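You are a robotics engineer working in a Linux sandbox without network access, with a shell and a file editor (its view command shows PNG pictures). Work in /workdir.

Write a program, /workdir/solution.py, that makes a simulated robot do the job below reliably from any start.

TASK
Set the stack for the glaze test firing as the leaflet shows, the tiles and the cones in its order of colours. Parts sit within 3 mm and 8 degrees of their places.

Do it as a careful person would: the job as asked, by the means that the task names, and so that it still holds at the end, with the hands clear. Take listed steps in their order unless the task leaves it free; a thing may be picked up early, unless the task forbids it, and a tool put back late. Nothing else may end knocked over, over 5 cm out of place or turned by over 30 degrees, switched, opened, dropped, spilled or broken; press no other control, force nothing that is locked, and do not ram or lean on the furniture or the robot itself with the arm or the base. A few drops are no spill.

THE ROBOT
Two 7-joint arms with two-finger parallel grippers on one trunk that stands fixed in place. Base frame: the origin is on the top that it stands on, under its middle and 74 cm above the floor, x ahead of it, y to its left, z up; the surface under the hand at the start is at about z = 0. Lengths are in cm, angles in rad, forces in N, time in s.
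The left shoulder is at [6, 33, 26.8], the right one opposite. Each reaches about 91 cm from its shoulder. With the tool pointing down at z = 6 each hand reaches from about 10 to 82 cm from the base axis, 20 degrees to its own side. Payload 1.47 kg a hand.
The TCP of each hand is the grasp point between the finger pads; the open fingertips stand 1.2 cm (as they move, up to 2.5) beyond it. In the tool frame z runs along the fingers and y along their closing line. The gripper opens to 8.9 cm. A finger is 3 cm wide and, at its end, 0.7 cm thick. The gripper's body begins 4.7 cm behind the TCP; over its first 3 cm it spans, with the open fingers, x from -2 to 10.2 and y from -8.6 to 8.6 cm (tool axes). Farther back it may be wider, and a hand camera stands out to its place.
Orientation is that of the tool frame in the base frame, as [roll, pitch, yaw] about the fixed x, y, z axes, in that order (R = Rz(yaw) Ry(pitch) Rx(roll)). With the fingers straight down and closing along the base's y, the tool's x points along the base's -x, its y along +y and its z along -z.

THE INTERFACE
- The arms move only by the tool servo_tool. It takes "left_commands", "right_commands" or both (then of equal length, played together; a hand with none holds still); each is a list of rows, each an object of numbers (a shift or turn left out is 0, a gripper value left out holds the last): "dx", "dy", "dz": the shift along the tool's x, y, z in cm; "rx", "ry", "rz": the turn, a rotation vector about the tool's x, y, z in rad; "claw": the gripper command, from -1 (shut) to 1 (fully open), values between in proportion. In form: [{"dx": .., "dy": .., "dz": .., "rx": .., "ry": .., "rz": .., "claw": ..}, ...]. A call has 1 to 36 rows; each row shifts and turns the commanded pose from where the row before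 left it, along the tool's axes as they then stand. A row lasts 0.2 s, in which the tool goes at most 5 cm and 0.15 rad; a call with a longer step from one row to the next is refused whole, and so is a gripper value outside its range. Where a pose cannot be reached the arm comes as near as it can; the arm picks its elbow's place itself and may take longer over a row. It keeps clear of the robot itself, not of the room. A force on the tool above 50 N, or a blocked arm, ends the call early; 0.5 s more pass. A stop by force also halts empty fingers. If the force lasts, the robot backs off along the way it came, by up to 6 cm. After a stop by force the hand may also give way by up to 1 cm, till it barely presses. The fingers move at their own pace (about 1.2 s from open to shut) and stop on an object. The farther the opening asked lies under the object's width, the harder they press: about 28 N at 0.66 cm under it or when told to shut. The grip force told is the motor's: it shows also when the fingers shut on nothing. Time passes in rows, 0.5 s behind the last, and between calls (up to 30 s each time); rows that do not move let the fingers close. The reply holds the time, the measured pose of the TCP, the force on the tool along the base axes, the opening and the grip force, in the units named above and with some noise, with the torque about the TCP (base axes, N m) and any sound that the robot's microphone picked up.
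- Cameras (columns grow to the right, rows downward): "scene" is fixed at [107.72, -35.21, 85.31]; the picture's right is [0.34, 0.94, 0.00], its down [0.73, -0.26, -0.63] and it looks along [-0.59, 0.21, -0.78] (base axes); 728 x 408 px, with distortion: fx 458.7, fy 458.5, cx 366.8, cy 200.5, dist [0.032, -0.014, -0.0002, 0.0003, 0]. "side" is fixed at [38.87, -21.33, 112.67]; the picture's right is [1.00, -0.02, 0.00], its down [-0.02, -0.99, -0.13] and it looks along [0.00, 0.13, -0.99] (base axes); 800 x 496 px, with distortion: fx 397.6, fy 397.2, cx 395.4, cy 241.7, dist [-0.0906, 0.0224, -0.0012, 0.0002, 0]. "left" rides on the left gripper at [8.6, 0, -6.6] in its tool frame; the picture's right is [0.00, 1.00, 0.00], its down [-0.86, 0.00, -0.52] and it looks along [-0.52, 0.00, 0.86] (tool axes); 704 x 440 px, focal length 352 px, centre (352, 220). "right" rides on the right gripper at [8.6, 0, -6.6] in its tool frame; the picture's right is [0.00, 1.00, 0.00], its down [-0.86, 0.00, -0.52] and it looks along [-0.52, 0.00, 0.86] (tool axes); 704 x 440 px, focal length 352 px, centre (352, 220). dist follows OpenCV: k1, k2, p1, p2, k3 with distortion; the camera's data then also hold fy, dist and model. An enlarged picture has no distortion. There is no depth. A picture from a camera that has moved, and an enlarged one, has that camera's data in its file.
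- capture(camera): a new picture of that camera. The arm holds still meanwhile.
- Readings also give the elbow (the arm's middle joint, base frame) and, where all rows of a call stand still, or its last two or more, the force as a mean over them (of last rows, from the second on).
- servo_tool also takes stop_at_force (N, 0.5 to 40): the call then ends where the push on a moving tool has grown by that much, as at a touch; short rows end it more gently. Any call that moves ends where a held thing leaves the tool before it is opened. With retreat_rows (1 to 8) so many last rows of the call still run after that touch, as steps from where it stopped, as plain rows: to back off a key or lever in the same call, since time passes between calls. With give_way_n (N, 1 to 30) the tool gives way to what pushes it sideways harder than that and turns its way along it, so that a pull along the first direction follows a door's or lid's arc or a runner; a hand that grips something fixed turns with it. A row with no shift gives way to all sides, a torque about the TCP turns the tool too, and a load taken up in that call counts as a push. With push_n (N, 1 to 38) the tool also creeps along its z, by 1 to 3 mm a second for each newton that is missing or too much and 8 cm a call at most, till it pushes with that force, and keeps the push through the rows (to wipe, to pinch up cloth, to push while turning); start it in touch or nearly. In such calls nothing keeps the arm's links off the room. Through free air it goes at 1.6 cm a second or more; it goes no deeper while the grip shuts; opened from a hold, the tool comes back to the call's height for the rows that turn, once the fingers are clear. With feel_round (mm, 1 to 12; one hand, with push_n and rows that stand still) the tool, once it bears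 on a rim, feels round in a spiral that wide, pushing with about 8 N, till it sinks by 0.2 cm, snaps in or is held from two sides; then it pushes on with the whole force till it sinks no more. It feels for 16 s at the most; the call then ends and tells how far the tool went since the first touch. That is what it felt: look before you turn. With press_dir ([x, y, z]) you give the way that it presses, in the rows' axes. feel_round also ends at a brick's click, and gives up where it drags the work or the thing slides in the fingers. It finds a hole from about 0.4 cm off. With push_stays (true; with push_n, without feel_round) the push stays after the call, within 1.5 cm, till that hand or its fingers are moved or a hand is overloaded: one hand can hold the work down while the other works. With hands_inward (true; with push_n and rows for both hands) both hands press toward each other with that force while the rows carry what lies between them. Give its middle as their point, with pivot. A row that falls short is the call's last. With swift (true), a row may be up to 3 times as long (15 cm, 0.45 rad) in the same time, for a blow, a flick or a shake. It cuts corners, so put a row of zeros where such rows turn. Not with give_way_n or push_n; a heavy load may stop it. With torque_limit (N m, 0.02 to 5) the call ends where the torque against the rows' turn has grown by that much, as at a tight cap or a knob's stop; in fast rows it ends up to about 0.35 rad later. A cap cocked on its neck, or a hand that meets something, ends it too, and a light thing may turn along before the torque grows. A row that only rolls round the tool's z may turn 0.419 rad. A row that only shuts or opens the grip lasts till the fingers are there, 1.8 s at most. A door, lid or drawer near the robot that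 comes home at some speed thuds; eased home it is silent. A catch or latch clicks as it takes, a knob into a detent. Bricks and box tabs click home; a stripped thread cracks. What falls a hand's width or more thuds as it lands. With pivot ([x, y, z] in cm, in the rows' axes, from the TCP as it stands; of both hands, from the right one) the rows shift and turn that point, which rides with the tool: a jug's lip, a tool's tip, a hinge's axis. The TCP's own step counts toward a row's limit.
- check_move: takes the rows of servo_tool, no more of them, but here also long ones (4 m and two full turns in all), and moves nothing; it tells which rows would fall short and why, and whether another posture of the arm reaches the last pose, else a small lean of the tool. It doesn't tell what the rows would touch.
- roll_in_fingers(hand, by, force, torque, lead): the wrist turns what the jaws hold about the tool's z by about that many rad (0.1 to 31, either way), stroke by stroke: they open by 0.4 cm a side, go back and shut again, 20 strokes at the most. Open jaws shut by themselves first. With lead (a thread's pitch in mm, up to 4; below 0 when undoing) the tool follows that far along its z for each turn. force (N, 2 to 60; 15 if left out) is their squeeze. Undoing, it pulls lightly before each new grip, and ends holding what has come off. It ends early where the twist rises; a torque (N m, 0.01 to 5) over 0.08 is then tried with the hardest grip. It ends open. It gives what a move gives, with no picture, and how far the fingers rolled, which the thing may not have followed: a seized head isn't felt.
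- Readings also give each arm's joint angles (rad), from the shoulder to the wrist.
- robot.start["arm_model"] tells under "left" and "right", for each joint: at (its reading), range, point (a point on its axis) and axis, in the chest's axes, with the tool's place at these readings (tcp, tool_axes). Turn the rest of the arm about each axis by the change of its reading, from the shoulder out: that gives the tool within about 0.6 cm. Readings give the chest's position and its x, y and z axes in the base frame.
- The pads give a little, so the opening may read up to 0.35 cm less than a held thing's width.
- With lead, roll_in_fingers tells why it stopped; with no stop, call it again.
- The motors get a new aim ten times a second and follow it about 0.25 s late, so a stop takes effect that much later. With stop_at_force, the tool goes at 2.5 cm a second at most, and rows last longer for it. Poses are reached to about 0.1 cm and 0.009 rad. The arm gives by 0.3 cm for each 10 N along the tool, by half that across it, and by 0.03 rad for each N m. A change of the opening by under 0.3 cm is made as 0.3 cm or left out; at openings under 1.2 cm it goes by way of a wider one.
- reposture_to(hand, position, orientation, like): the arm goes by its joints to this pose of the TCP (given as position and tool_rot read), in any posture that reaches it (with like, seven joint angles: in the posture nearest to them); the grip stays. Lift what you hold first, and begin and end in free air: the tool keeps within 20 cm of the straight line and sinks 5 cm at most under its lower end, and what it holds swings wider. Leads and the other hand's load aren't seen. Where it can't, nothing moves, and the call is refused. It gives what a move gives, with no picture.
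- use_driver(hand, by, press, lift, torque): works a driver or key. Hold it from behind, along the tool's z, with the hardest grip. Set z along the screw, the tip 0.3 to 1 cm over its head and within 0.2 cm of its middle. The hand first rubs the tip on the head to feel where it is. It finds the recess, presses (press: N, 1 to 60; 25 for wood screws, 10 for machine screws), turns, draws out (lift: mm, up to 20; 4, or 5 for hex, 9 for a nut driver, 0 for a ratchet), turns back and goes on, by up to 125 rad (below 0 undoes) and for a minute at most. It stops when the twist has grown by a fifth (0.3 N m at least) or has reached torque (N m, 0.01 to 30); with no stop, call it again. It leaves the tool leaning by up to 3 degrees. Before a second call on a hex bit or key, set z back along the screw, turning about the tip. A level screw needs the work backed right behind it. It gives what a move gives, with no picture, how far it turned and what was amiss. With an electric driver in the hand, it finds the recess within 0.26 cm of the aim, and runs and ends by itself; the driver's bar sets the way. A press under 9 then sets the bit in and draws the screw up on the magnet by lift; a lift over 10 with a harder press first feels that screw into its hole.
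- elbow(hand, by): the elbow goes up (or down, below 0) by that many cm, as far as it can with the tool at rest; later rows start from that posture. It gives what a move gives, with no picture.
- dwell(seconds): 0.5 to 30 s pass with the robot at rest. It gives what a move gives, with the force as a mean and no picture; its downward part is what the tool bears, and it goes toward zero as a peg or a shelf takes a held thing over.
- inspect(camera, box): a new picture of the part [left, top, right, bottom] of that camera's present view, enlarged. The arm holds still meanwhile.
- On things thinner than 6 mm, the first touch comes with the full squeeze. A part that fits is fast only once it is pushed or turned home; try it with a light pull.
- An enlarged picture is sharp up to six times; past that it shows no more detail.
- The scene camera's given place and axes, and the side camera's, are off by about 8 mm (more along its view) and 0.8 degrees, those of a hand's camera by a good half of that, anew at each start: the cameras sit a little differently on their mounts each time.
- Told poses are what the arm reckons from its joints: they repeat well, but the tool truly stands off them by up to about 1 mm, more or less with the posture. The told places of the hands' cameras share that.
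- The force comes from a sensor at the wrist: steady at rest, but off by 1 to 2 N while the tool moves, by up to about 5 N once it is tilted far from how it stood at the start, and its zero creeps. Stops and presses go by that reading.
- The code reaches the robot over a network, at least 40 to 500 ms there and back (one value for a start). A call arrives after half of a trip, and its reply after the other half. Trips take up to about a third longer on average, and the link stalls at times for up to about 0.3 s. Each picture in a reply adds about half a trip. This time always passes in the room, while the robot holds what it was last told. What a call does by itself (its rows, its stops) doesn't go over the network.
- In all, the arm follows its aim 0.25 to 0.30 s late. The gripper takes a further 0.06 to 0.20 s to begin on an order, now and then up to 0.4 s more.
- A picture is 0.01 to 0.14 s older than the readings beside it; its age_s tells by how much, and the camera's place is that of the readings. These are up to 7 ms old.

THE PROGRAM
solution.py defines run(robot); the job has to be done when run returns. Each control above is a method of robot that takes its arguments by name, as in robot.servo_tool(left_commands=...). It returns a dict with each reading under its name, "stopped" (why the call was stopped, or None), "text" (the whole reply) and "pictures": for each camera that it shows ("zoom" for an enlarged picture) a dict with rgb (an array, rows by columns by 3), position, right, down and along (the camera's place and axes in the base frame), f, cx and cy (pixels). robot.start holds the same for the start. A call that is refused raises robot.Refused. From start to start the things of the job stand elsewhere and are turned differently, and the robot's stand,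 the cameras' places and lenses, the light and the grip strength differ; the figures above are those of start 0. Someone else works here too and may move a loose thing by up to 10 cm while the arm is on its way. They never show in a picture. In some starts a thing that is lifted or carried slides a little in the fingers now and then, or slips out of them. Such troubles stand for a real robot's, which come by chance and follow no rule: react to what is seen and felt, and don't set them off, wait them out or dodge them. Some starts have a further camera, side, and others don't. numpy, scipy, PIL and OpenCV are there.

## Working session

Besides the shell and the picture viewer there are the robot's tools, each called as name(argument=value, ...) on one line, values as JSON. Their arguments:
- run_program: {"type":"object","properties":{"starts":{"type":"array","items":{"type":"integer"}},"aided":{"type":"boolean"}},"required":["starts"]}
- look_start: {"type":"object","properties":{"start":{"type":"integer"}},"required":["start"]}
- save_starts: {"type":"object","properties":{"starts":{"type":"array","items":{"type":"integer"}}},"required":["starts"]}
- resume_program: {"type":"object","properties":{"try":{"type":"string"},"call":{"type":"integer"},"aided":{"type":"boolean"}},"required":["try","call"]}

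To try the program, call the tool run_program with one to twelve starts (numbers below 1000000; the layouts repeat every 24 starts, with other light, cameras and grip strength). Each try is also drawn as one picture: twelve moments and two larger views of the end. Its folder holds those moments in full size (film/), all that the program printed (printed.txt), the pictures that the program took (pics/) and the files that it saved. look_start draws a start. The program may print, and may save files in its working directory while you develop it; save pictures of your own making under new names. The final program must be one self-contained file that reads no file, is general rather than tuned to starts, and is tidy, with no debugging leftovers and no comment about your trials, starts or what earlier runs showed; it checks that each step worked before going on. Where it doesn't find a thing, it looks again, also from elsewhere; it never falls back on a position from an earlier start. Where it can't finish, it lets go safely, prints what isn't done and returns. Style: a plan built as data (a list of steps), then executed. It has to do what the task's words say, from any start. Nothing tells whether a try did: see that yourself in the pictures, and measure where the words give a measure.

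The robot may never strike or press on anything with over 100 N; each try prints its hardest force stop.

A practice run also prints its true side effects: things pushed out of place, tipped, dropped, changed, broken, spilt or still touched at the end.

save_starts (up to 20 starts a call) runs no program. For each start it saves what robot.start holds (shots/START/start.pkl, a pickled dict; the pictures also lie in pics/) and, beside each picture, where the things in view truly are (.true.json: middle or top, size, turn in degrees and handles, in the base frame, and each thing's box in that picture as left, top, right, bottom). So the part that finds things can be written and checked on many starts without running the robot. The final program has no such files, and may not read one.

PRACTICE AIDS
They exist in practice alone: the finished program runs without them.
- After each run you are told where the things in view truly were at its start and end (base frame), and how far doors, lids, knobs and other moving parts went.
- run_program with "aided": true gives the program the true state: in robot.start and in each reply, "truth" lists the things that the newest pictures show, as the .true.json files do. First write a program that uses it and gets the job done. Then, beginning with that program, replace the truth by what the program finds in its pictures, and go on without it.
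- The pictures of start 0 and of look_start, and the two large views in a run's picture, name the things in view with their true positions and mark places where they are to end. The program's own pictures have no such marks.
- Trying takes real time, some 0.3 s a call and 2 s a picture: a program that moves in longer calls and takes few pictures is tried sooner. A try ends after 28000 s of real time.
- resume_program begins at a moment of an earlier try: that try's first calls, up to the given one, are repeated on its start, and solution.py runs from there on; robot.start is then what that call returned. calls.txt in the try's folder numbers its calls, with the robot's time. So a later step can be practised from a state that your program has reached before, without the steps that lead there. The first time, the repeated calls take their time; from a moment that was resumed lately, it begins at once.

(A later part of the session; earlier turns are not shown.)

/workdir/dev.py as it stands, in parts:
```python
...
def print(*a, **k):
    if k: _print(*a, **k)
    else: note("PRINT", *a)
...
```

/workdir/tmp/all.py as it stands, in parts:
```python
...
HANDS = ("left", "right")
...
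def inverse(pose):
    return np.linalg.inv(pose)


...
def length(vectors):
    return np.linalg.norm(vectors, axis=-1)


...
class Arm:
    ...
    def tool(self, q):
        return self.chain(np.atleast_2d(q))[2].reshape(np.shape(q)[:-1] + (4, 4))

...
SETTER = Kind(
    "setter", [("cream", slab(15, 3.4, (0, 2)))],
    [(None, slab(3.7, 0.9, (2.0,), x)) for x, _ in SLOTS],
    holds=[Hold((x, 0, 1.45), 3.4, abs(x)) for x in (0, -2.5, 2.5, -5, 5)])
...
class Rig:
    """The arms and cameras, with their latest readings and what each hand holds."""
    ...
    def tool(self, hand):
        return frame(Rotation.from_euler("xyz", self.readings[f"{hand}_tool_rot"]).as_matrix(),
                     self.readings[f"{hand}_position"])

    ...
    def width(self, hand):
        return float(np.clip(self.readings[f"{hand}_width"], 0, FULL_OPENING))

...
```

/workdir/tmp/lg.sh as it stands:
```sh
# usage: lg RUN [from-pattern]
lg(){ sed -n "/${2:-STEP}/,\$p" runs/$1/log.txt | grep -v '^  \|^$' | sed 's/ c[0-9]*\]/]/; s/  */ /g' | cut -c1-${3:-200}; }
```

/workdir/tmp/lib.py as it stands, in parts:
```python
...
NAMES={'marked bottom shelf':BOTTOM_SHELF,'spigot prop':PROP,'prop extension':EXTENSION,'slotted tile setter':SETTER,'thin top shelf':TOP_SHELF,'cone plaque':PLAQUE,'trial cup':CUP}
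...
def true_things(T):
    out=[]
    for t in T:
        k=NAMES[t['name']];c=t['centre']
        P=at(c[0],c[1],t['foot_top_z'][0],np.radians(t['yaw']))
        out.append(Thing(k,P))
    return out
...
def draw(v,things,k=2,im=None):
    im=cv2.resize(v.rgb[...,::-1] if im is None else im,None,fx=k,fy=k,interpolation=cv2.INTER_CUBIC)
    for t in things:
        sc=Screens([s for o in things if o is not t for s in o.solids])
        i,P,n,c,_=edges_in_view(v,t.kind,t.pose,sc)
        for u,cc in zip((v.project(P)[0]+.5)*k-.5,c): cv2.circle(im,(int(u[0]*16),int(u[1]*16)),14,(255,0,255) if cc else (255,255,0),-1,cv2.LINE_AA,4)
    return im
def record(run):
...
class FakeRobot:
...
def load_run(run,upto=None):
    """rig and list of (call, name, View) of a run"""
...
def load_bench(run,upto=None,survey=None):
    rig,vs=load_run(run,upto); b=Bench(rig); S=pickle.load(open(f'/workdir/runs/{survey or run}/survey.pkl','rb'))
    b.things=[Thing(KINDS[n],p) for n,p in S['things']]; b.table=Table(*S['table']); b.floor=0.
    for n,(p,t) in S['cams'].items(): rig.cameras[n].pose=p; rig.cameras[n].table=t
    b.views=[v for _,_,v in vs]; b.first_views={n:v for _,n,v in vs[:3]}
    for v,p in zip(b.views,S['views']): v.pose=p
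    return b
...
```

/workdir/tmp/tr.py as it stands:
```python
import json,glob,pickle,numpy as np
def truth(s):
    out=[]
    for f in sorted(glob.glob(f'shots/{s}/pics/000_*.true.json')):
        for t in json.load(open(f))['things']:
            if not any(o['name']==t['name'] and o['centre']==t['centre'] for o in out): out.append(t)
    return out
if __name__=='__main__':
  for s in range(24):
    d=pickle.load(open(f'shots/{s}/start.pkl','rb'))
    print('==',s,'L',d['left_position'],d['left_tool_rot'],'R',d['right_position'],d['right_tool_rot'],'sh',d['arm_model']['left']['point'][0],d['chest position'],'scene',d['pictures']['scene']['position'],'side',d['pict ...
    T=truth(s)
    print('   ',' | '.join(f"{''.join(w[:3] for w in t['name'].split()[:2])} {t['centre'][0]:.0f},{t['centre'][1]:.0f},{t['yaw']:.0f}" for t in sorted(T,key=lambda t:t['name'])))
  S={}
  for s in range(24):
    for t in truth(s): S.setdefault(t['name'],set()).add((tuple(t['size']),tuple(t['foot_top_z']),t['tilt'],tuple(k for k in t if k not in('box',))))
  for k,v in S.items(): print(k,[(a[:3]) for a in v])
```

```bash
cd /workdir && . tmp/lg.sh; lg 015_start3 STEP 150 | head -16; echo; lg 015_start2 STEP 150 | grep -v 'track\|in hand\|hover' | cut -c1-130 | grep -v 'refine bottom' | head -120
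```

```text
[41 t80] STEP setter right 4 direct
[44 t86] track setter 0.79 0.91 231 [-0.09 0.03] ERR[0.02 0. 0. ] -0.2
[44 t86] refine setter 0.91 231 [-0. -0.] ERR[0.02 0. 0. ] -0.2
[46 t88] track setter 0.53 0.55 189 [ 0.04 -2.11] ERR[0.25 3.69 0. ] -0.3
[46 t88] refine setter 0.35 378 [-0.09 0. ] ERR[0.17 3.69 0. ] 0.8
[46 t88] replan 2.0802494132771727 0.01854105568328355 0.33363148863282105
[47 t90] STEP setter right 4 direct
[50 t93] track setter 0.54 0.68 183 [-0.11 -2.54] ERR[0.05 1.15 0. ] -0.3
[50 t93] refine setter 0.68 183 [-0. -0.] ERR[0.05 1.15 0. ] -0.3
[50 t93] replan 2.542924640803109 0.019728328210964898 0.33363148863282105
[51 t94] STEP setter right 4 direct
[54 t96] track setter 0.79 0.93 201 [-0.12 -1.18] ERR[-0.07 -0.02 0. ] -0.4
[54 t96] refine setter 0.93 201 [ 0. -0.] ERR[-0.07 -0.02 0. ] -0.4
[56 t98] track setter 0.73 0.91 231 [0.05 0.04] ERR[-0.02 0.01 0. ] -0.4
[56 t98] refine setter 0.84 432 [-0.02 -0. ] ERR[-0.03 0.01 0. ] -0.3
[58 t102] gripped 3.4 27.8 [-0.04 -0.02 -0.07] [0.0, -0.1, -0.1]

[41 t98] STEP setter left 4 direct
[44 t104] refine setter 0.91 231 [-0. -0.] ERR[-0.01 0.03 0. ] 0.0
[46 t107] refine setter 0.89 462 [ 0.01 -0.01] ERR[-0.02 0.06 0. ] 0.0
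[48 t113] gripped 3.39 28.0 [-0.04 0.02 -0.01] [0.4, 0.0, 0.3]
[49 t116] put left 4 1
[49 t116] make way right [15.] [43.]
[56 t131] down (0, 0) 0.0 True [0.0, -0.4, 0.3]
[59 t136] refine setter 0.88 222 [ 0. -0.07] ERR[ 0.07 -0.01 0. ] -0.1
[59 t136] DONE setter [ 0.03 -0.03 0. ] 0.4
[59 t136] STEP blue tile left 2 direct
[62 t141] refine blue tile 0.91 79 [-0. 0.] ERR[-0.02 0.07 -0.02] 0.5
[64 t144] refine blue tile 0.9 143 [-0. 0.04] ERR[-0.02 0.07 -0.02] 0.5
[66 t149] gripped 0.8 28.0 [-0.06 0.01 -0.03] [-0.3, -0.2, 0.4]
[67 t153] put left 2 1
[69 t156] refine setter 0.87 107 [-0.06 -0.01] ERR[ 0.01 -0.02 0. ] 0.2
[71 t159] refine setter 0.85 150 [ 0.01 -0.01] ERR[ 0.02 -0.02 0. ] -0.1
[72 t165] down (0, 0) 0.02 True [-0.4, 0.2, 0.8]
[75 t170] refine blue tile 0.86 79 [-0.04 -0.02] ERR[ 0.03 0.05 -0.02] 0.1
[75 t170] refine setter 0.88 164 [-0. -0.01] ERR[ 0.02 -0.03 0. ] -0.1
[75 t170] DONE blue tile [-0.01 -0.04 0. ] 0.2
[75 t170] STEP green tile left 2 direct
[78 t175] refine green tile 0.92 79 [-0. -0.] ERR[ 0.02 0.06 -0.02] 0.3
[80 t178] refine green tile 0.92 159 [0. 0.] ERR[ 0.02 0.06 -0.02] 0.2
[82 t183] gripped 0.8 27.9 [0.04 0.02 0. ] [-0.1, -0.3, 0.2]
[83 t187] put left 2 1
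[85 t189] refine setter 0.87 125 [-0.01 0.01] ERR[ 0.01 -0.02 0. ] -0.0
[87 t193] refine setter 0.85 190 [0.01 0.01] ERR[ 0.01 -0.01 0. ] -0.2
[89 t195] refine setter 0.86 258 [0. 0.] ERR[ 0.02 -0.01 0. ] -0.1
[91 t197] refine setter 0.85 325 [0.01 0. ] ERR[ 0.02 -0.01 0. ] -0.2
[92 t200] down (0, 0) 1.46 True [-0.6, -0.1, 0.6]
[94 t204] down (0.2, 0) 1.49 True [-0.6, -0.2, 0.5]
[96 t211] down (-0.2, 0) 0.22 True [-0.4, -0.4, 0.3]
[99 t216] refine green tile 0.88 60 [ 0.25 -0.06] ERR[ 0.04 0.06 -0.02] -0.1
[99 t216] refine setter 0.85 122 [ 0.15 -0.03] ERR[ 0.08 -0.03 0. ] -0.2
[99 t216] DONE green tile [-0.04 -0. 0. ] 0.0
[99 t216] STEP red tile left 2 direct
[102 t220] refine red tile 0.93 79 [-0. -0.] ERR[-0.06 0.05 -0.02] 0.4
[104 t223] refine red tile 0.93 158 [-0.01 0.01] ERR[-0.05 0.04 -0.02] 0.2
[106 t229] gripped 0.8 27.9 [ 0.02 0. -0.01] [-0.4, -0.1, 0.3]
[107 t233] put left 1 1
[109 t235] refine setter 0.89 103 [0.01 0.03] ERR[ 0.08 -0.01 0. ] -0.1
[111 t238] refine setter 0.91 154 [-0. 0.] ERR[ 0.08 -0.01 0. ] -0.1
[113 t240] refine setter 0.92 204 [0. 0.] ERR[ 0.08 -0.01 0. ] -0.1
[114 t244] down (0, 0) 1.51 True [-0.4, -0.4, 1.0]
[116 t248] down (0.2, 0) 1.52 True [-0.7, 0.0, 0.7]
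[118 t255] down (-0.2, 0) 0.24 True [-0.7, -0.1, 1.0]
[121 t260] refine red tile 0.89 60 [ 0.23 -0.1 ] ERR[-0.01 -0.01 -0.02] 0.1
[121 t260] refine setter 0.89 66 [ 0.04 -0.04] ERR[0.02 0.05 0. ] -0.2
[121 t260] DONE red tile [-0. -0.03 0. ] 0.2
[121 t260] STEP prop left 8 direct
[124 t267] refine prop 0.86 73 [-0. -0.] ERR[ 0.04 0.02 -0.08] 0.0
[126 t270] refine prop 0.81 208 [ 0.01 -0.01] ERR[ 0.04 0.03 -0.08] 0.0
[128 t276] gripped 2.96 28.0 [ 0.02 -0.05 0.01] [-0.4, -0.3, 0.6]
[129 t279] put left 5 1
[134 t291] down (0, 0) 0.01 True [-0.1, -0.5, 0.6]
[137 t296] refine prop 0.79 73 [-0.05 -0.02] ERR[ 0.06 -0.02 -0.07] 0.0
[137 t296] DONE prop [-0.03 -0.08 0. ] 0.0
[137 t296] STEP prop left 3 direct
[140 t302] refine prop 0.86 138 [0. 0.] ERR[-0.07 0.04 -0.08] 0.0
[142 t305] refine prop 0.84 277 [-0.01 -0.01] ERR[-0.07 0.06 -0.08] 0.0
[144 t310] gripped 2.96 28.5 [-0.03 0.01 -0. ] [-0.5, -0.1, 0.4]
[145 t314] put left 4 1
[150 t324] down (0, 0) 0.02 True [-0.3, 0.1, 0.9]
[153 t329] refine prop 0.85 125 [-0.07 -0.04] ERR[ 0.01 0.02 -0.07] 0.0
[153 t329] DONE prop [-0.06 -0.04 0. ] 0.0
[153 t329] STEP prop left 1 direct
[156 t337] refine prop 0.83 139 [-0. -0.] ERR[ 0.04 0.01 -0.08] 0.0
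[158 t340] refine prop 0.82 273 [0. 0.] ERR[ 0.03 0.01 -0.08] 0.0
[160 t345] gripped 3.01 28.0 [-0.01 0.05 -0.02] [-0.5, -0.1, 0.5]
[161 t349] put left 2 2
[167 t363] down (0, 0) 0.17 True [-0.4, 0.0, 0.3]
[170 t368] refine prop 0.84 125 [-0.02 -0.06] ERR[ 0.04 -0.07 -0.07] 0.0
[170 t368] DONE prop [-0.05 -0.04 0. ] 0.2
[170 t368] STEP extension left 7 direct
[174 t376] refine extension 0.9 99 [-0. 0.] ERR[ 0.04 -0.04 0. ] 0.0
[176 t379] refine extension 0.87 199 [-0.01 0.01] ERR[ 0.05 -0.04 0. ] 0.0
[178 t385] gripped 3.01 27.9 [-0.05 -0. -0.04] [-0.6, -0.2, 0.5]
[179 t388] put left 3 1
[181 t391] refine prop 0.77 125 [-0.01 -0.01] ERR[ 0.05 -0.03 -0.07] 0.0
[183 t395] refine prop 0.76 180 [0.01 0. ] ERR[ 0.06 -0.02 -0.07] 0.0
[184 t400] down (0, 0) 0.01 True [-0.2, 0.1, 0.8]
[187 t405] refine extension 0.91 86 [0.01 0. ] ERR[0.03 0.02 0. ] 0.0
[187 t405] refine prop 0.55 46 [-0.05 0.14] ERR[ 0.01 0.21 -0.07] 0.0
[187 t405] DONE extension [ 0.14 -0.18 0. ] 0.1
[187 t405] STEP extension right 2 direct
[188 t409] make way left [9.] [32.]
[192 t417] refine extension 0.91 100 [0. 0.] ERR[-0.03 -0.03 0. ] 0.0
[194 t420] refine extension 0.87 200 [-0. 0.01] ERR[-0.02 -0.03 0. ] 0.0
[196 t426] gripped 2.96 28.5 [-0.01 0.04 -0.01] [-0.1, -0.3, 0.5]
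[197 t430] put right 3 1
[199 t433] refine prop 0.84 125 [-0.03 -0.02] ERR[-0.01 0. -0.07] 0.0
[201 t437] refine prop 0.86 187 [0.01 0. ] ERR[-0.01 0.01 -0.07] 0.0
[202 t442] down (0, 0) -0.02 True [0.1, -0.6, 0.7]
[205 t448] refine extension 0.91 86 [-0.11 -0.05] ERR[ 0.01 -0.05 0. ] 0.0
[205 t448] refine prop 0.72 26 [-0.01 -0.04] ERR[ 0.08 -0.03 -0.07] 0.0
[205 t448] DONE extension [-0.07 -0.02 0. ] 0.1
[205 t448] STEP extension left 9 direct
[208 t456] refine extension 0.89 98 [0. 0.] ERR[0.05 0.01 0. ] 0.0
[210 t459] refine extension 0.89 162 [ 0. -0.01] ERR[0.05 0.02 0. ] 0.0
[212 t465] gripped 2.96 27.9 [ 0.02 0.04 -0.04] [0.0, -0.4, 0.6]
[213 t469] put left 9 1
[213 t469] make way right [15.] [37.]
[217 t476] refine prop 0.74 124 [0.04 0.08] ERR[ 0.08 0.01 -0.07] 0.0
[219 t481] refine prop 0.73 124 [0. 0.] ERR[ 0.08 0.02 -0.07] 0.0
[220 t486] down (0, 0) 0.03 True [-0.6, -0.2, 0.8]
[223 t491] refine extension 0.88 86 [-0.01 -0.03] ERR[0.1 0.01 0. ] 0.0
[223 t491] refine prop 0.75 9 [-0.01 -0.06] ERR[ 0.06 0.06 -0.07] 0.0
[223 t491] DONE extension [ 0.04 -0.05 0. ] 0.1
[223 t491] STEP top shelf right 8 direct
[231 t519] refine top shelf 0.86 361 [ 0. -0.] ERR[-0.05 0.09 -0.05] -0.3
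[233 t522] refine top shelf 0.81 694 [-0.01 0.04] ERR[-0.04 0.08 -0.05] -0.3
[235 t527] gripped 3.2 28.0 [ 0. 0.06 -0.02] [-0.1, -2.3, 4.1]
[237 t534] handover [61.345 9.79 35.397]
[237 t534] make way left [2.] [32.]
[252 t580] both 0.88 [-0.8, 0.0, -0.1]
[254 t585] put left 9 2
[254 t585] make way right [3.] [28.]
[265 t609] PRINT top shelf: the left hand falls short.
[266 t610] put left 9 1
[266 t610] make way right [15.] [40.]
```

```bash
cd /workdir && . tmp/lg.sh; lg 015_start2 'STEP green' 150 | head -50 | grep -v 'track\|refine setter'; lg 015_start2 'STEP top' 150 | sed -n 1,40p
```

```text
[75 t170] STEP green tile left 2 direct
[78 t175] refine green tile 0.92 79 [-0. -0.] ERR[ 0.02 0.06 -0.02] 0.3
[80 t178] refine green tile 0.92 159 [0. 0.] ERR[ 0.02 0.06 -0.02] 0.2
[82 t183] gripped 0.8 27.9 [0.04 0.02 0. ] [-0.1, -0.3, 0.2]
[83 t187] put left 2 1
[85 t189] in hand 0.86 [-0.09 0.04 -0. ] [-0. -0. 0.002] ERR[ 0.05 0.05 -0.03] 0.1
[85 t189] in hand 0.87 [-0.06 0.04 -0.15] [0.001 0.026 0.003] ERR[-0.05 0.06 0.13] -0.0
[85 t189] hover 0 [-0.04 0.02]
[87 t193] in hand 0.77 [ 0.04 -0.03 -0. ] [-0. 0. -0.001] ERR[ 0.1 0.08 -0.02] 0.1
[87 t193] in hand 0.9 [ 0.24 -0.03 -0.17] [ 0. 0.039 -0.002] ERR[-0.19 0.12 0.15] 0.1
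[87 t193] hover 1 [ 0.42 -0.04]
[89 t195] in hand 0.88 [-0.12 -0.01 0. ] [-0. -0. -0.001] ERR[-0.13 0.05 0.06] -0.3
[89 t195] in hand 0.9 [-0.01 -0.01 -0.08] [ 0. 0.001 -0.001] ERR[-0.25 0.06 0.14] -0.3
[89 t195] hover 2 [-0.15 0.05]
[91 t197] in hand 0.9 [ 0.04 0.03 -0. ] [0. 0. 0.001] ERR[-0.11 0.13 0.19] -0.4
[91 t197] in hand 0.9 [ 0.09 0.03 -0.03] [0. 0.003 0.002] ERR[-0.16 0.14 0.21] -0.4
[91 t197] hover 3 [ 0.04 -0.03]
[92 t200] down (0, 0) 1.46 True [-0.6, -0.1, 0.6]
[94 t204] down (0.2, 0) 1.49 True [-0.6, -0.2, 0.5]
[96 t211] down (-0.2, 0) 0.22 True [-0.4, -0.4, 0.3]
[99 t216] refine green tile 0.88 60 [ 0.25 -0.06] ERR[ 0.04 0.06 -0.02] -0.1
[99 t216] DONE green tile [-0.04 -0. 0. ] 0.0
[99 t216] STEP red tile left 2 direct
[102 t220] refine red tile 0.93 79 [-0. -0.] ERR[-0.06 0.05 -0.02] 0.4
[104 t223] refine red tile 0.93 158 [-0.01 0.01] ERR[-0.05 0.04 -0.02] 0.2
[106 t229] gripped 0.8 27.9 [ 0.02 0. -0.01] [-0.4, -0.1, 0.3]
[107 t233] put left 1 1
[109 t235] in hand 0.87 [-0.05 0.1 0. ] [ 0. 0. -0.003] ERR[0.04 0.04 0.01] -0.0
[109 t235] in hand 0.85 [-0.01 0.08 -0.15] [0.002 0.037 0.006] ERR[-0.09 0.03 0.16] -0.6
[109 t235] hover 0 [0.02 0.03]
[111 t238] in hand 0.54 [-0.13 -0.05 -0. ] [ 0. 0. -0.003] ERR[0.23 0.02 0.02] 0.2
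[111 t238] in hand 0.9 [ 0.1 -0.07 -0.19] [ 0. 0.041 -0.005] ERR[-0.1 0.04 0.21] 0.4
[111 t238] hover 1 [0.38 0.02]
[113 t240] in hand 0.9 [-0.02 0.02 0. ] [ 0. -0. 0.] ERR[-0.14 0.1 0.19] 0.8
[113 t240] in hand 0.89 [ 0.04 0.01 -0.04] [-0. 0.003 0.001] ERR[-0.21 0.11 0.23] 0.8
[113 t240] hover 2 [ 0.01 -0.03]
[114 t244] down (0, 0) 1.51 True [-0.4, -0.4, 1.0]
[116 t248] down (0.2, 0) 1.52 True [-0.7, 0.0, 0.7]
[223 t491] STEP top shelf right 8 direct
[231 t519] track top shelf 0.86 0.86 361 [-0.07 0.15] ERR[-0.05 0.09 -0.05] -0.3
[231 t519] refine top shelf 0.86 361 [ 0. -0.] ERR[-0.05 0.09 -0.05] -0.3
[233 t522] track top shelf 0.8 0.81 333 [ 0.03 -0.05] ERR[-0.03 0.04 -0.05] -0.3
[233 t522] refine top shelf 0.81 694 [-0.01 0.04] ERR[-0.04 0.08 -0.05] -0.3
[235 t527] gripped 3.2 28.0 [ 0. 0.06 -0.02] [-0.1, -2.3, 4.1]
[237 t534] handover [61.345 9.79 35.397]
[237 t534] make way left [2.] [32.]
[247 t565] in hand 0.71 [ 0.14 0. -0.29] [ 0. -0.002 -0. ] ERR[-0.04 -0.06 0.14] 0.6
[247 t565] in hand 0.95 [ 0.11 -0.04 -0.21] [-0.013 0.005 0.003] ERR[ 0.04 -0.02 0.04] 0.2
[252 t580] both 0.88 [-0.8, 0.0, -0.1]
[254 t585] put left 9 2
[254 t585] make way right [3.] [28.]
[261 t600] in hand 0.77 [ 0.01 0. -0.04] [-0. -0.005 -0. ] ERR[-0.1 0.01 0.02] 0.5
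[261 t600] in hand 0.87 [ 0.01 -0. 0.04] [-0.011 -0.002 0.002] ERR[-0.12 -0.05 -0.06] 0.3
[261 t600] refine bottom shelf 0.8 174 [-0.03 -0.01] ERR[ 0.03 -0.05 0. ] 0.3
[261 t600] hover 0 [ 0.04 -0. ]
[265 t609] PRINT top shelf: the left hand falls short.
[266 t610] put left 9 1
[266 t610] make way right [15.] [40.]
[271 t619] in hand 0.85 [-0.03 0. -0. ] [-0. -0. -0.] ERR[-0.08 -0.06 0.01] 0.5
[271 t619] in hand 0.85 [-0.04 -0.03 -0.01] [-0.001 -0. -0. ] ERR[-0.07 -0.06 0.03] 0.5
[271 t619] refine bottom shelf 0.83 174 [0.01 0.03] ERR[ 0.04 -0.02 0. ] 0.2
[271 t619] hover 0 [0. 0.14]
[275 t628] PRINT top shelf: the left hand falls short.
[276 t630] put left 9 1
[276 t630] make way right [11.] [36.]
[281 t640] in hand 0.97 [ 0.02 0. -0.04] [-0. -0.003 -0. ] ERR[-0.08 0.03 -0.05] 0.4
[281 t640] in hand 0.97 [ 0.02 0.03 -0.04] [ 0.002 -0.004 -0.002] ERR[-0.07 0.03 -0.05] 0.4
[281 t640] refine bottom shelf 0.96 88 [-0.06 -0.01] ERR[-0.02 -0.02 0. ] 0.2
[281 t640] hover 0 [-0.05 0.03]
[285 t649] PRINT top shelf: the left hand falls short.
[286 t650] put left 9 1
[286 t650] make way right [19.] [27.]
[293 t663] in hand 0.8 [ 0. -0. 0.05] [0. 0.001 0. ] ERR[-0.1 -0.04 -0.03] -0.4
[293 t663] in hand 0.82 [0.02 0. 0.07] [-0.003 0.001 0.002] ERR[-0.11 -0.06 -0.07] -0.4
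[293 t663] refine bottom shelf 0.78 214 [ 0.05 -0.01] ERR[ 0.03 -0.03 0. ] 0.3
[293 t663] hover 0 [0.03 0.12]
[297 t671] PRINT top shelf: the left hand falls short.
[298 t672] put left 9 1
```

```bash
cd /workdir && cat tmp/mo.py; cat > tmp/t33.py <<'E'
from lib import *
run=sys.argv[1]; calls=list(map(int,sys.argv[2:]))
b=load_bench(run,max(calls)); rec=record(run); rig,vs=load_run(run,max(calls))
ims=[]
for (n,cam,_),v in zip(vs,b.views):
    if n in calls:
        T=[r for m,_,_,r in rec if m==n and not isinstance(r,str)][0]['truth']
        th=true_things([t for t in T if t['name'] in NAMES])
        k=4; im=draw(v,[t for t in th if 'tile' in t.kind.name or t.kind is SETTER],k)
        raw=cv2.resize(v.rgb[...,::-1],None,fx=k,fy=k,interpolation=cv2.INTER_CUBIC)
        ims+= [x[150*k:370*k,290*k:414*k] for x in (raw,im)]
cv2.imwrite('tmp/a.png',np.hstack(ims))
E
python tmp/t33.py 015_start2 85 87
```

```text
import cv2,numpy as np
def mont(ims,cols=2,size=(704,440),out='/workdir/tmp/a.png',labels=None):
    ims=[cv2.resize(i,size,interpolation=cv2.INTER_AREA).copy() for i in ims]
    if labels:
        for i,l in zip(ims,labels): cv2.putText(i,str(l),(5,22),0,0.7,(0,0,255),2)
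    while len(ims)%cols: ims.append(np.zeros_like(ims[0]))
    cv2.imwrite(out,np.vstack([np.hstack(ims[i:i+cols]) for i in range(0,len(ims),cols)]))
```

View /workdir/tmp/a.png

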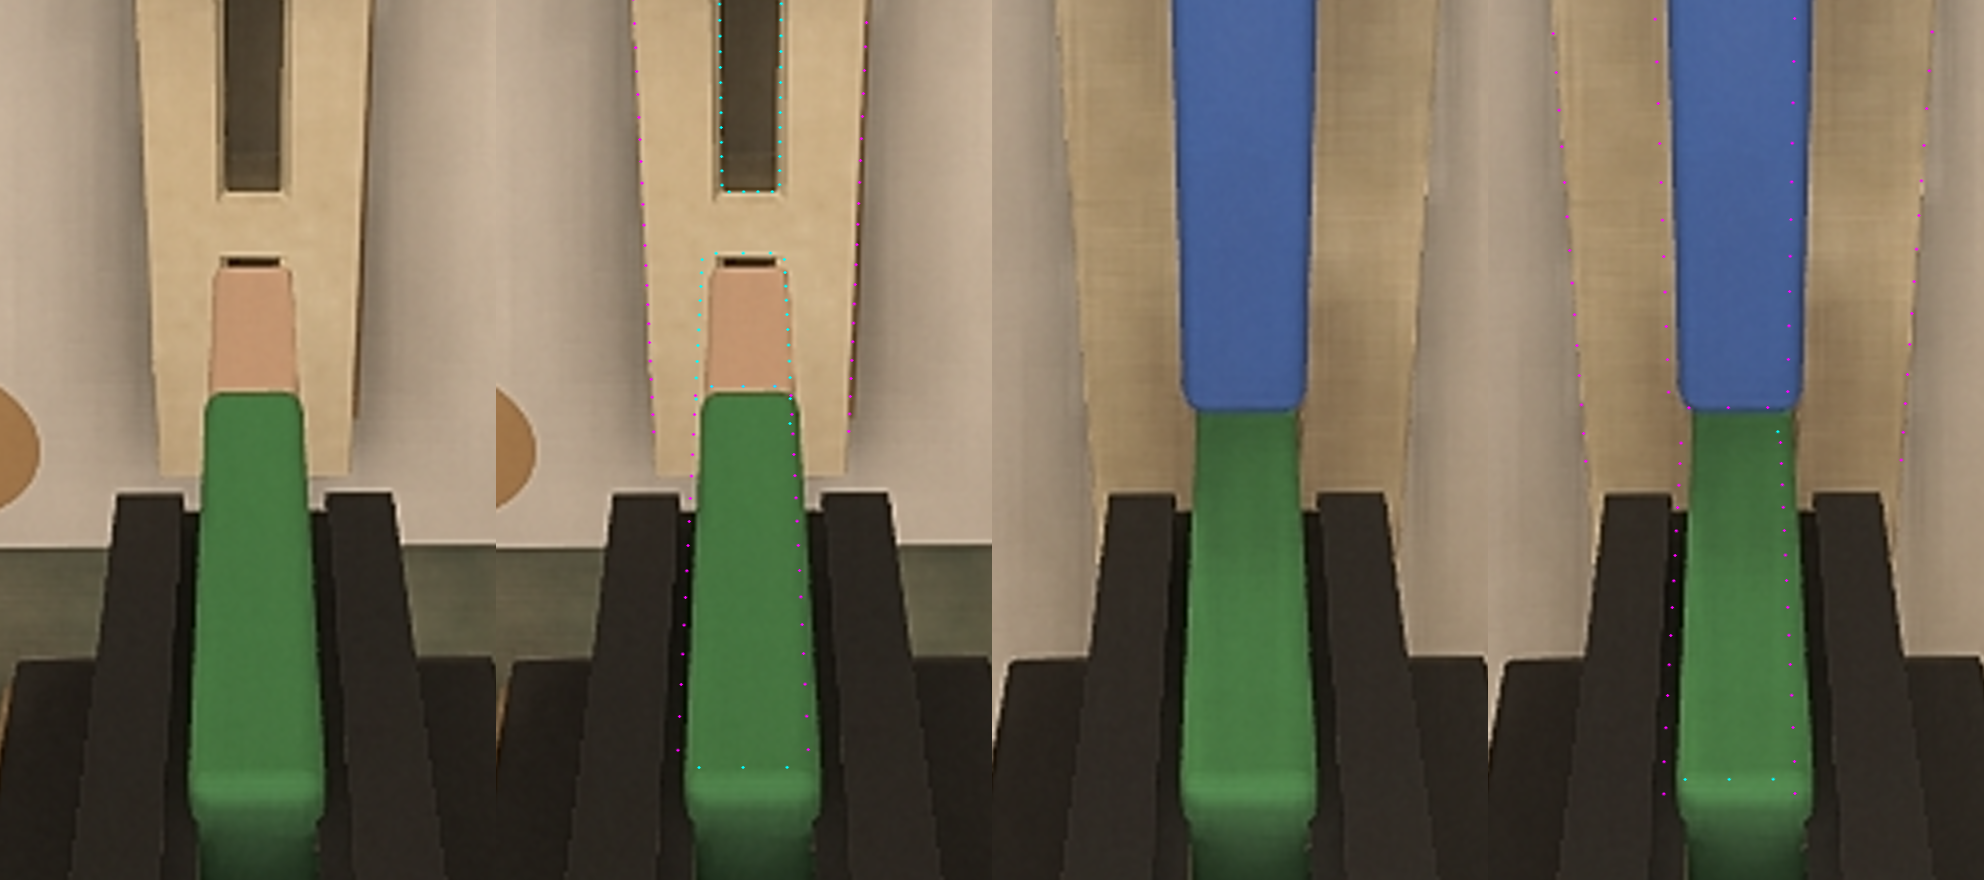

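```bash
cd /workdir && . tmp/lg.sh; for s in 4 5; do lg 015_start$s STEP 150 | grep 'STEP\|PRINT\|STOPPED\|REFUSED\|DONE\|down\|replan\|reloc\|gripped\|both' | cut -c1-110 | awk '{k=$3 $4 $5 $6 $7 $8; if(k!=p) print; p=k}' | head -75; echo; done
```

```text
[47 t92] STEP setter right 3 direct
[54 t104] gripped 3.4 26.9 [-0.01 -0.05 -0.05] [0.5, -0.2, 0.0]
[60 t117] down (0, 0) -0.04 True [0.2, -0.5, 0.6]
[63 t121] DONE setter [-0.06 0.05 0. ] 0.1
[63 t121] STEP blue tile right 1 direct
[70 t132] gripped 0.81 26.8 [-0. 0. -0.08] [0.2, -0.2, 0.0]
[79 t154] down (0, 0) 0.2 True [0.1, -0.1, 0.8]
[82 t158] DONE blue tile [-0.04 0.01 0. ] 0.3
[82 t158] STEP green tile left 1 direct
[93 t180] gripped 0.81 26.8 [ 0.03 0.03 -0.1 ] [-0.4, -0.3, -0.2]
[103 t200] down (0, 0) 1.5 True [0.1, 0.0, 0.3]
[105 t203] down (0.2, 0) 1.5 True [-0.3, 0.0, 0.5]
[107 t210] down (-0.2, 0) 0.27 True [-0.4, 0.1, 0.6]
[110 t214] DONE green tile [-0.02 -0.04 0. ] 0.2
[110 t214] STEP red tile left 1 direct
[117 t226] gripped 0.81 26.7 [-0.05 -0.03 -0.08] [-0.2, -0.3, 0.2]
[127 t248] down (0, 0) 1.53 True [-0.1, -0.2, 0.4]
[129 t251] down (0.2, 0) 1.54 True [-0.2, -0.2, 0.1]
[131 t258] down (-0.2, 0) 0.27 True [0.0, -0.1, 0.3]
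[134 t262] DONE red tile [ 0.02 -0.02 0. ] 0.5
[134 t262] STEP prop right 5 direct
[142 t281] gripped 3.0 27.3 [ 0.03 0.01 -0.03] [0.5, -0.1, -0.1]
[150 t293] down (0, 0) 0.15 True [0.4, 0.2, 0.7]
[153 t297] DONE prop [-0.04 0.07 0. ] 0.2
[153 t297] STEP prop left 2 direct
[162 t313] gripped 3.0 26.9 [ 0.01 0.04 -0.01] [0.0, -0.2, 0.1]
[168 t325] PRINT prop 2: the left hand falls short.

[42 t85] STEP setter right 3 direct
[49 t100] gripped 3.39 28.0 [-0. -0.03 -0.03] [-0.4, 0.0, 0.7]
[55 t112] down (0, 0) 0.01 True [-0.6, -0.1, 1.0]
[58 t116] DONE setter [-0.05 -0.03 0. ] 0.3
[58 t116] STEP blue tile left 2 direct
[66 t130] gripped 0.8 28.0 [ 0.03 0.03 -0.02] [-0.3, -0.1, 0.8]
[78 t155] down (0, 0) 0.15 True [-0.1, -0.2, 0.4]
[81 t159] DONE blue tile [-0.04 -0. 0. ] 0.6
[81 t159] STEP green tile left 2 direct
[88 t169] gripped 0.8 28.5 [-0.03 0.01 -0.07] [0.0, -0.2, 0.2]
[96 t191] down (0, 0) 0.39 True [-0.2, -0.4, 0.6]
[99 t195] DONE green tile [ 0.03 -0.02 0. ] 0.2
[99 t195] STEP red tile left 2 direct
[106 t207] gripped 0.8 27.8 [-0.04 -0.01 -0.07] [-0.2, -0.1, 0.3]
[113 t228] down (0, 0) -0.01 True [0.1, -0.3, 0.8]
[116 t233] DONE red tile [-0.03 -0.04 0. ] 0.3
[116 t233] STEP prop left 7 direct
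[123 t246] gripped 2.97 28.4 [ 0.06 0.03 -0.08] [-0.2, 0.3, 0.8]
[131 t265] PRINT prop 1: the left hand falls short.
[138 t286] down (0, 0) -0.07 True [-0.1, 0.4, 0.9]
[141 t290] DONE prop [-0.09 0.1 0. ] 0.0
[141 t290] STEP prop left 5 direct
[148 t304] PRINT prop 2: the prop is not where it was.
[155 t314] relocated prop [-4.8 8.5 0. ] ERR[-0.09 -0.04 -0.08] 0.0
[155 t314] STEP prop left 5 direct
[162 t328] gripped 2.97 27.4 [-0.01 -0.05 0.04] [-0.3, -0.5, 0.7]
[170 t343] down (0, 0) 0.05 True [-0.3, 0.1, 1.0]
[173 t347] DONE prop [0.11 0.1 0. ] 0.2
[173 t347] STEP prop left 2 direct
[180 t360] gripped 2.97 27.8 [-0.03 0.02 -0.03] [-0.2, -0.1, 0.5]
[188 t377] down (0, 0) 0.02 True [0.1, -0.1, 0.6]
[191 t381] DONE prop [0.05 0.02 0. ] 0.0
[191 t381] STEP extension right 7 direct
[201 t400] gripped 2.97 28.1 [ 0.03 0.04 -0.07] [0.0, -0.2, 0.5]
[207 t419] down (0, 0) 0.01 True [0.4, -0.1, 0.7]
[210 t423] DONE extension [0.1 0. 0. ] 0.2
[210 t423] STEP extension right 10 direct
[219 t444] gripped 2.87 27.7 [ 0.01 -0.02 0.01] [0.0, 0.0, 0.4]
[226 t459] down (0, 0) -0.0 True [-0.2, 0.0, 1.0]
[229 t464] DONE extension [ 0.02 -0.08 0. ] 0.1
[229 t464] STEP extension left 3 direct
[236 t475] gripped 3.01 28.1 [ 0.01 -0.04 -0.04] [-0.3, -0.2, 0.6]
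[245 t495] down (0, 0) 0.02 True [-0.2, -0.2, 0.6]
[248 t499] DONE extension [0.08 0.1 0. ] 0.0
[248 t499] STEP top shelf right 9 direct
[255 t512] gripped 3.18 27.9 [-0. -0.02 -0.01] [1.2, -2.6, 4.1]
[267 t539] PRINT top shelf: the right hand falls short.
[283 t575] PRINT top shelf: the hands find no place to meet.
[294 t627] STOPPED servo_tool stopped in row 2 (right hand): the arm was blocked; the commanded pose is now th
[294 t627] PRINT top shelf: the right hand was stopped: stopped in row 2 (right hand): the arm was blocked; th
[306 t652] PRINT top shelf: the hands find no place to meet.
```

```bash
cd /workdir && python - <<'E'
import sys; sys.path.insert(0,'tmp')
from lib import *
rec=record('015_start2')
for n,name,k,r in rec:
    if n==87 and not isinstance(r,str):
        for t in r['truth']: print({a:b for a,b in t.items() if a not in('box','boxes')})
        break
E
```

```text
{'name': 'marked bottom shelf', 'centre': [26.9, 2.2, 0.8], 'size': [22.0, 18.0, 1.6], 'yaw': -6.0, 'tilt': 0, 'foot_top_z': [0.0, 1.6]}
{'name': 'spigot prop', 'centre': [13.6, 22.5, 3.0], 'size': [3.0, 3.0, 5.9], 'yaw': -160.0, 'tilt': 0, 'foot_top_z': [0.0, 5.9]}
{'name': 'prop extension', 'centre': [43.6, -4.2, 1.4], 'size': [3.0, 3.0, 2.8], 'yaw': 50.0, 'tilt': 0, 'foot_top_z': [0.0, 2.8]}
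{'name': 'spigot prop', 'centre': [53.4, 39.5, 3.0], 'size': [3.0, 3.0, 5.9], 'yaw': -112.0, 'tilt': 0, 'foot_top_z': [0.0, 5.9]}
{'name': 'prop extension', 'centre': [13.7, 42.6, 1.4], 'size': [3.0, 3.0, 2.8], 'yaw': -83.0, 'tilt': 0, 'foot_top_z': [0.0, 2.8]}
{'name': 'spigot prop', 'centre': [35.2, 36.0, 3.0], 'size': [3.0, 3.0, 5.9], 'yaw': 149.0, 'tilt': 0, 'foot_top_z': [0.0, 5.9]}
{'name': 'prop extension', 'centre': [9.1, 12.8, 1.4], 'size': [3.0, 3.0, 2.8], 'yaw': 74.0, 'tilt': 0, 'foot_top_z': [0.0, 2.8]}
{'name': 'slotted tile setter', 'centre': [26.9, 2.0, 2.6], 'size': [15.0, 3.4, 2.0], 'yaw': 174.0, 'tilt': 0, 'foot_top_z': [1.6, 3.6]}
{'name': 'blue trial tile', 'centre': [22.0, 2.4, 5.2], 'size': [3.6, 0.8, 6.0], 'yaw': 174.0, 'tilt': 0, 'foot_top_z': [2.2, 8.2]}
{'name': 'green trial tile', 'centre': [26.8, 1.9, 7.1], 'size': [3.6, 0.8, 6.0], 'yaw': 174.0, 'tilt': 0, 'foot_top_z': [4.1, 10.1]}
{'name': 'red trial tile', 'centre': [43.3, 27.1, 3.6], 'size': [3.6, 0.8, 6.0], 'yaw': -88.0, 'tilt': 0, 'foot_top_z': [0.6, 6.6]}
{'name': 'thin top shelf', 'centre': [37.0, -27.3, 3.3], 'size': [20.5, 16.0, 0.9], 'yaw': -94.0, 'tilt': 0, 'foot_top_z': [2.8, 3.7]}
{'name': 'cone plaque', 'centre': [20.8, -15.0, 0.8], 'size': [10.5, 3.6, 1.6], 'yaw': -47.0, 'tilt': 0, 'foot_top_z': [0.0, 1.6]}
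{'name': 'yellow witness cone', 'centre': [6.6, -21.8, 3.0], 'size': [1.8, 1.6, 6.0], 'yaw': -157.0, 'tilt': 0, 'foot_top_z': [0.0, 6.0]}
{'name': 'pink witness cone', 'centre': [29.9, -44.4, 3.0], 'size': [1.8, 1.6, 6.0], 'yaw': -29.0, 'tilt': 0, 'foot_top_z': [0.0, 6.0]}
{'name': 'grey witness cone', 'centre': [17.0, -35.6, 3.0], 'size': [1.8, 1.6, 6.0], 'yaw': 90.0, 'tilt': 0, 'foot_top_z': [0.0, 6.0]}
```

```bash
cd /workdir && cat > tmp/t34.py <<'E'
# true in-hand drift per grip (aided runs)
from lib import *
for run in sys.argv[1:]:
    rec=record(run); rig=Rig(FakeRobot(rec[0][3])); ref={}; last=None
    for n,name,k,r in rec[1:]:
        if isinstance(r,str): continue
        rig.readings.update(r)
        if name=='capture': last=r.get('truth')
        for h in HANDS:
            hold=rig.readings[h+'_finger_force']>12
            if not hold: ref.pop(h,None); continue
            T=rig.tool(h)
            if last is None: continue
            if h not in ref:
                t=min(last,key=lambda t:length(np.array(t['centre'])-T[:3,3]))
                ref[h]=[t['name'],(inverse(T)@np.r_[t['centre'],1])[:3],rig.width(h)]
            elif name=='capture':
                c=[t for t in last if t['name']==ref[h][0]]
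                if not c: continue
                t=min(c,key=lambda t:length(np.array(t['centre'])-T[:3,3]))
                p=(inverse(T)@np.r_[t['centre'],1])[:3]; d=p-ref[h][1]
                if length(d[[0,2]])>0.2: print(run,n,h,t['name'],d.round(2),'tilt',t['tilt'],'w',rig.width(h),ref[h][2]); ref[h][1]=p
E
python tmp/t34.py 015_start{0,1,2,3,4,5} | head -40
```

```text
015_start2 246 right thin top shelf [0.13 4.9  2.61] tilt 1 w 0.91 3.2
015_start2 304 left thin top shelf [-0.19 -0.02  0.09] tilt 1 w 0.91 0.88
015_start3 81 left blue trial tile [-0.07 -0.11  0.26] tilt 0 w 0.8 0.8
015_start5 73 left blue trial tile [0.   0.04 0.65] tilt 1 w 0.8 0.8
015_start5 95 left green trial tile [0.01 0.07 0.34] tilt 0 w 0.8 0.8
015_start5 137 left spigot prop [-0.21 -0.04  0.13] tilt 7 w 2.97 2.97
015_start5 165 left spigot prop [0.3  0.08 0.27] tilt 0 w 2.97 2.97
015_start5 262 right thin top shelf [0.04 4.85 2.6 ] tilt 1 w 0.91 3.18
015_start5 277 right thin top shelf [ 2.2  -0.06  0.62] tilt 1 w 0.91 3.18
015_start5 300 right thin top shelf [0.35 0.13 0.48] tilt 1 w 0.91 3.18
```

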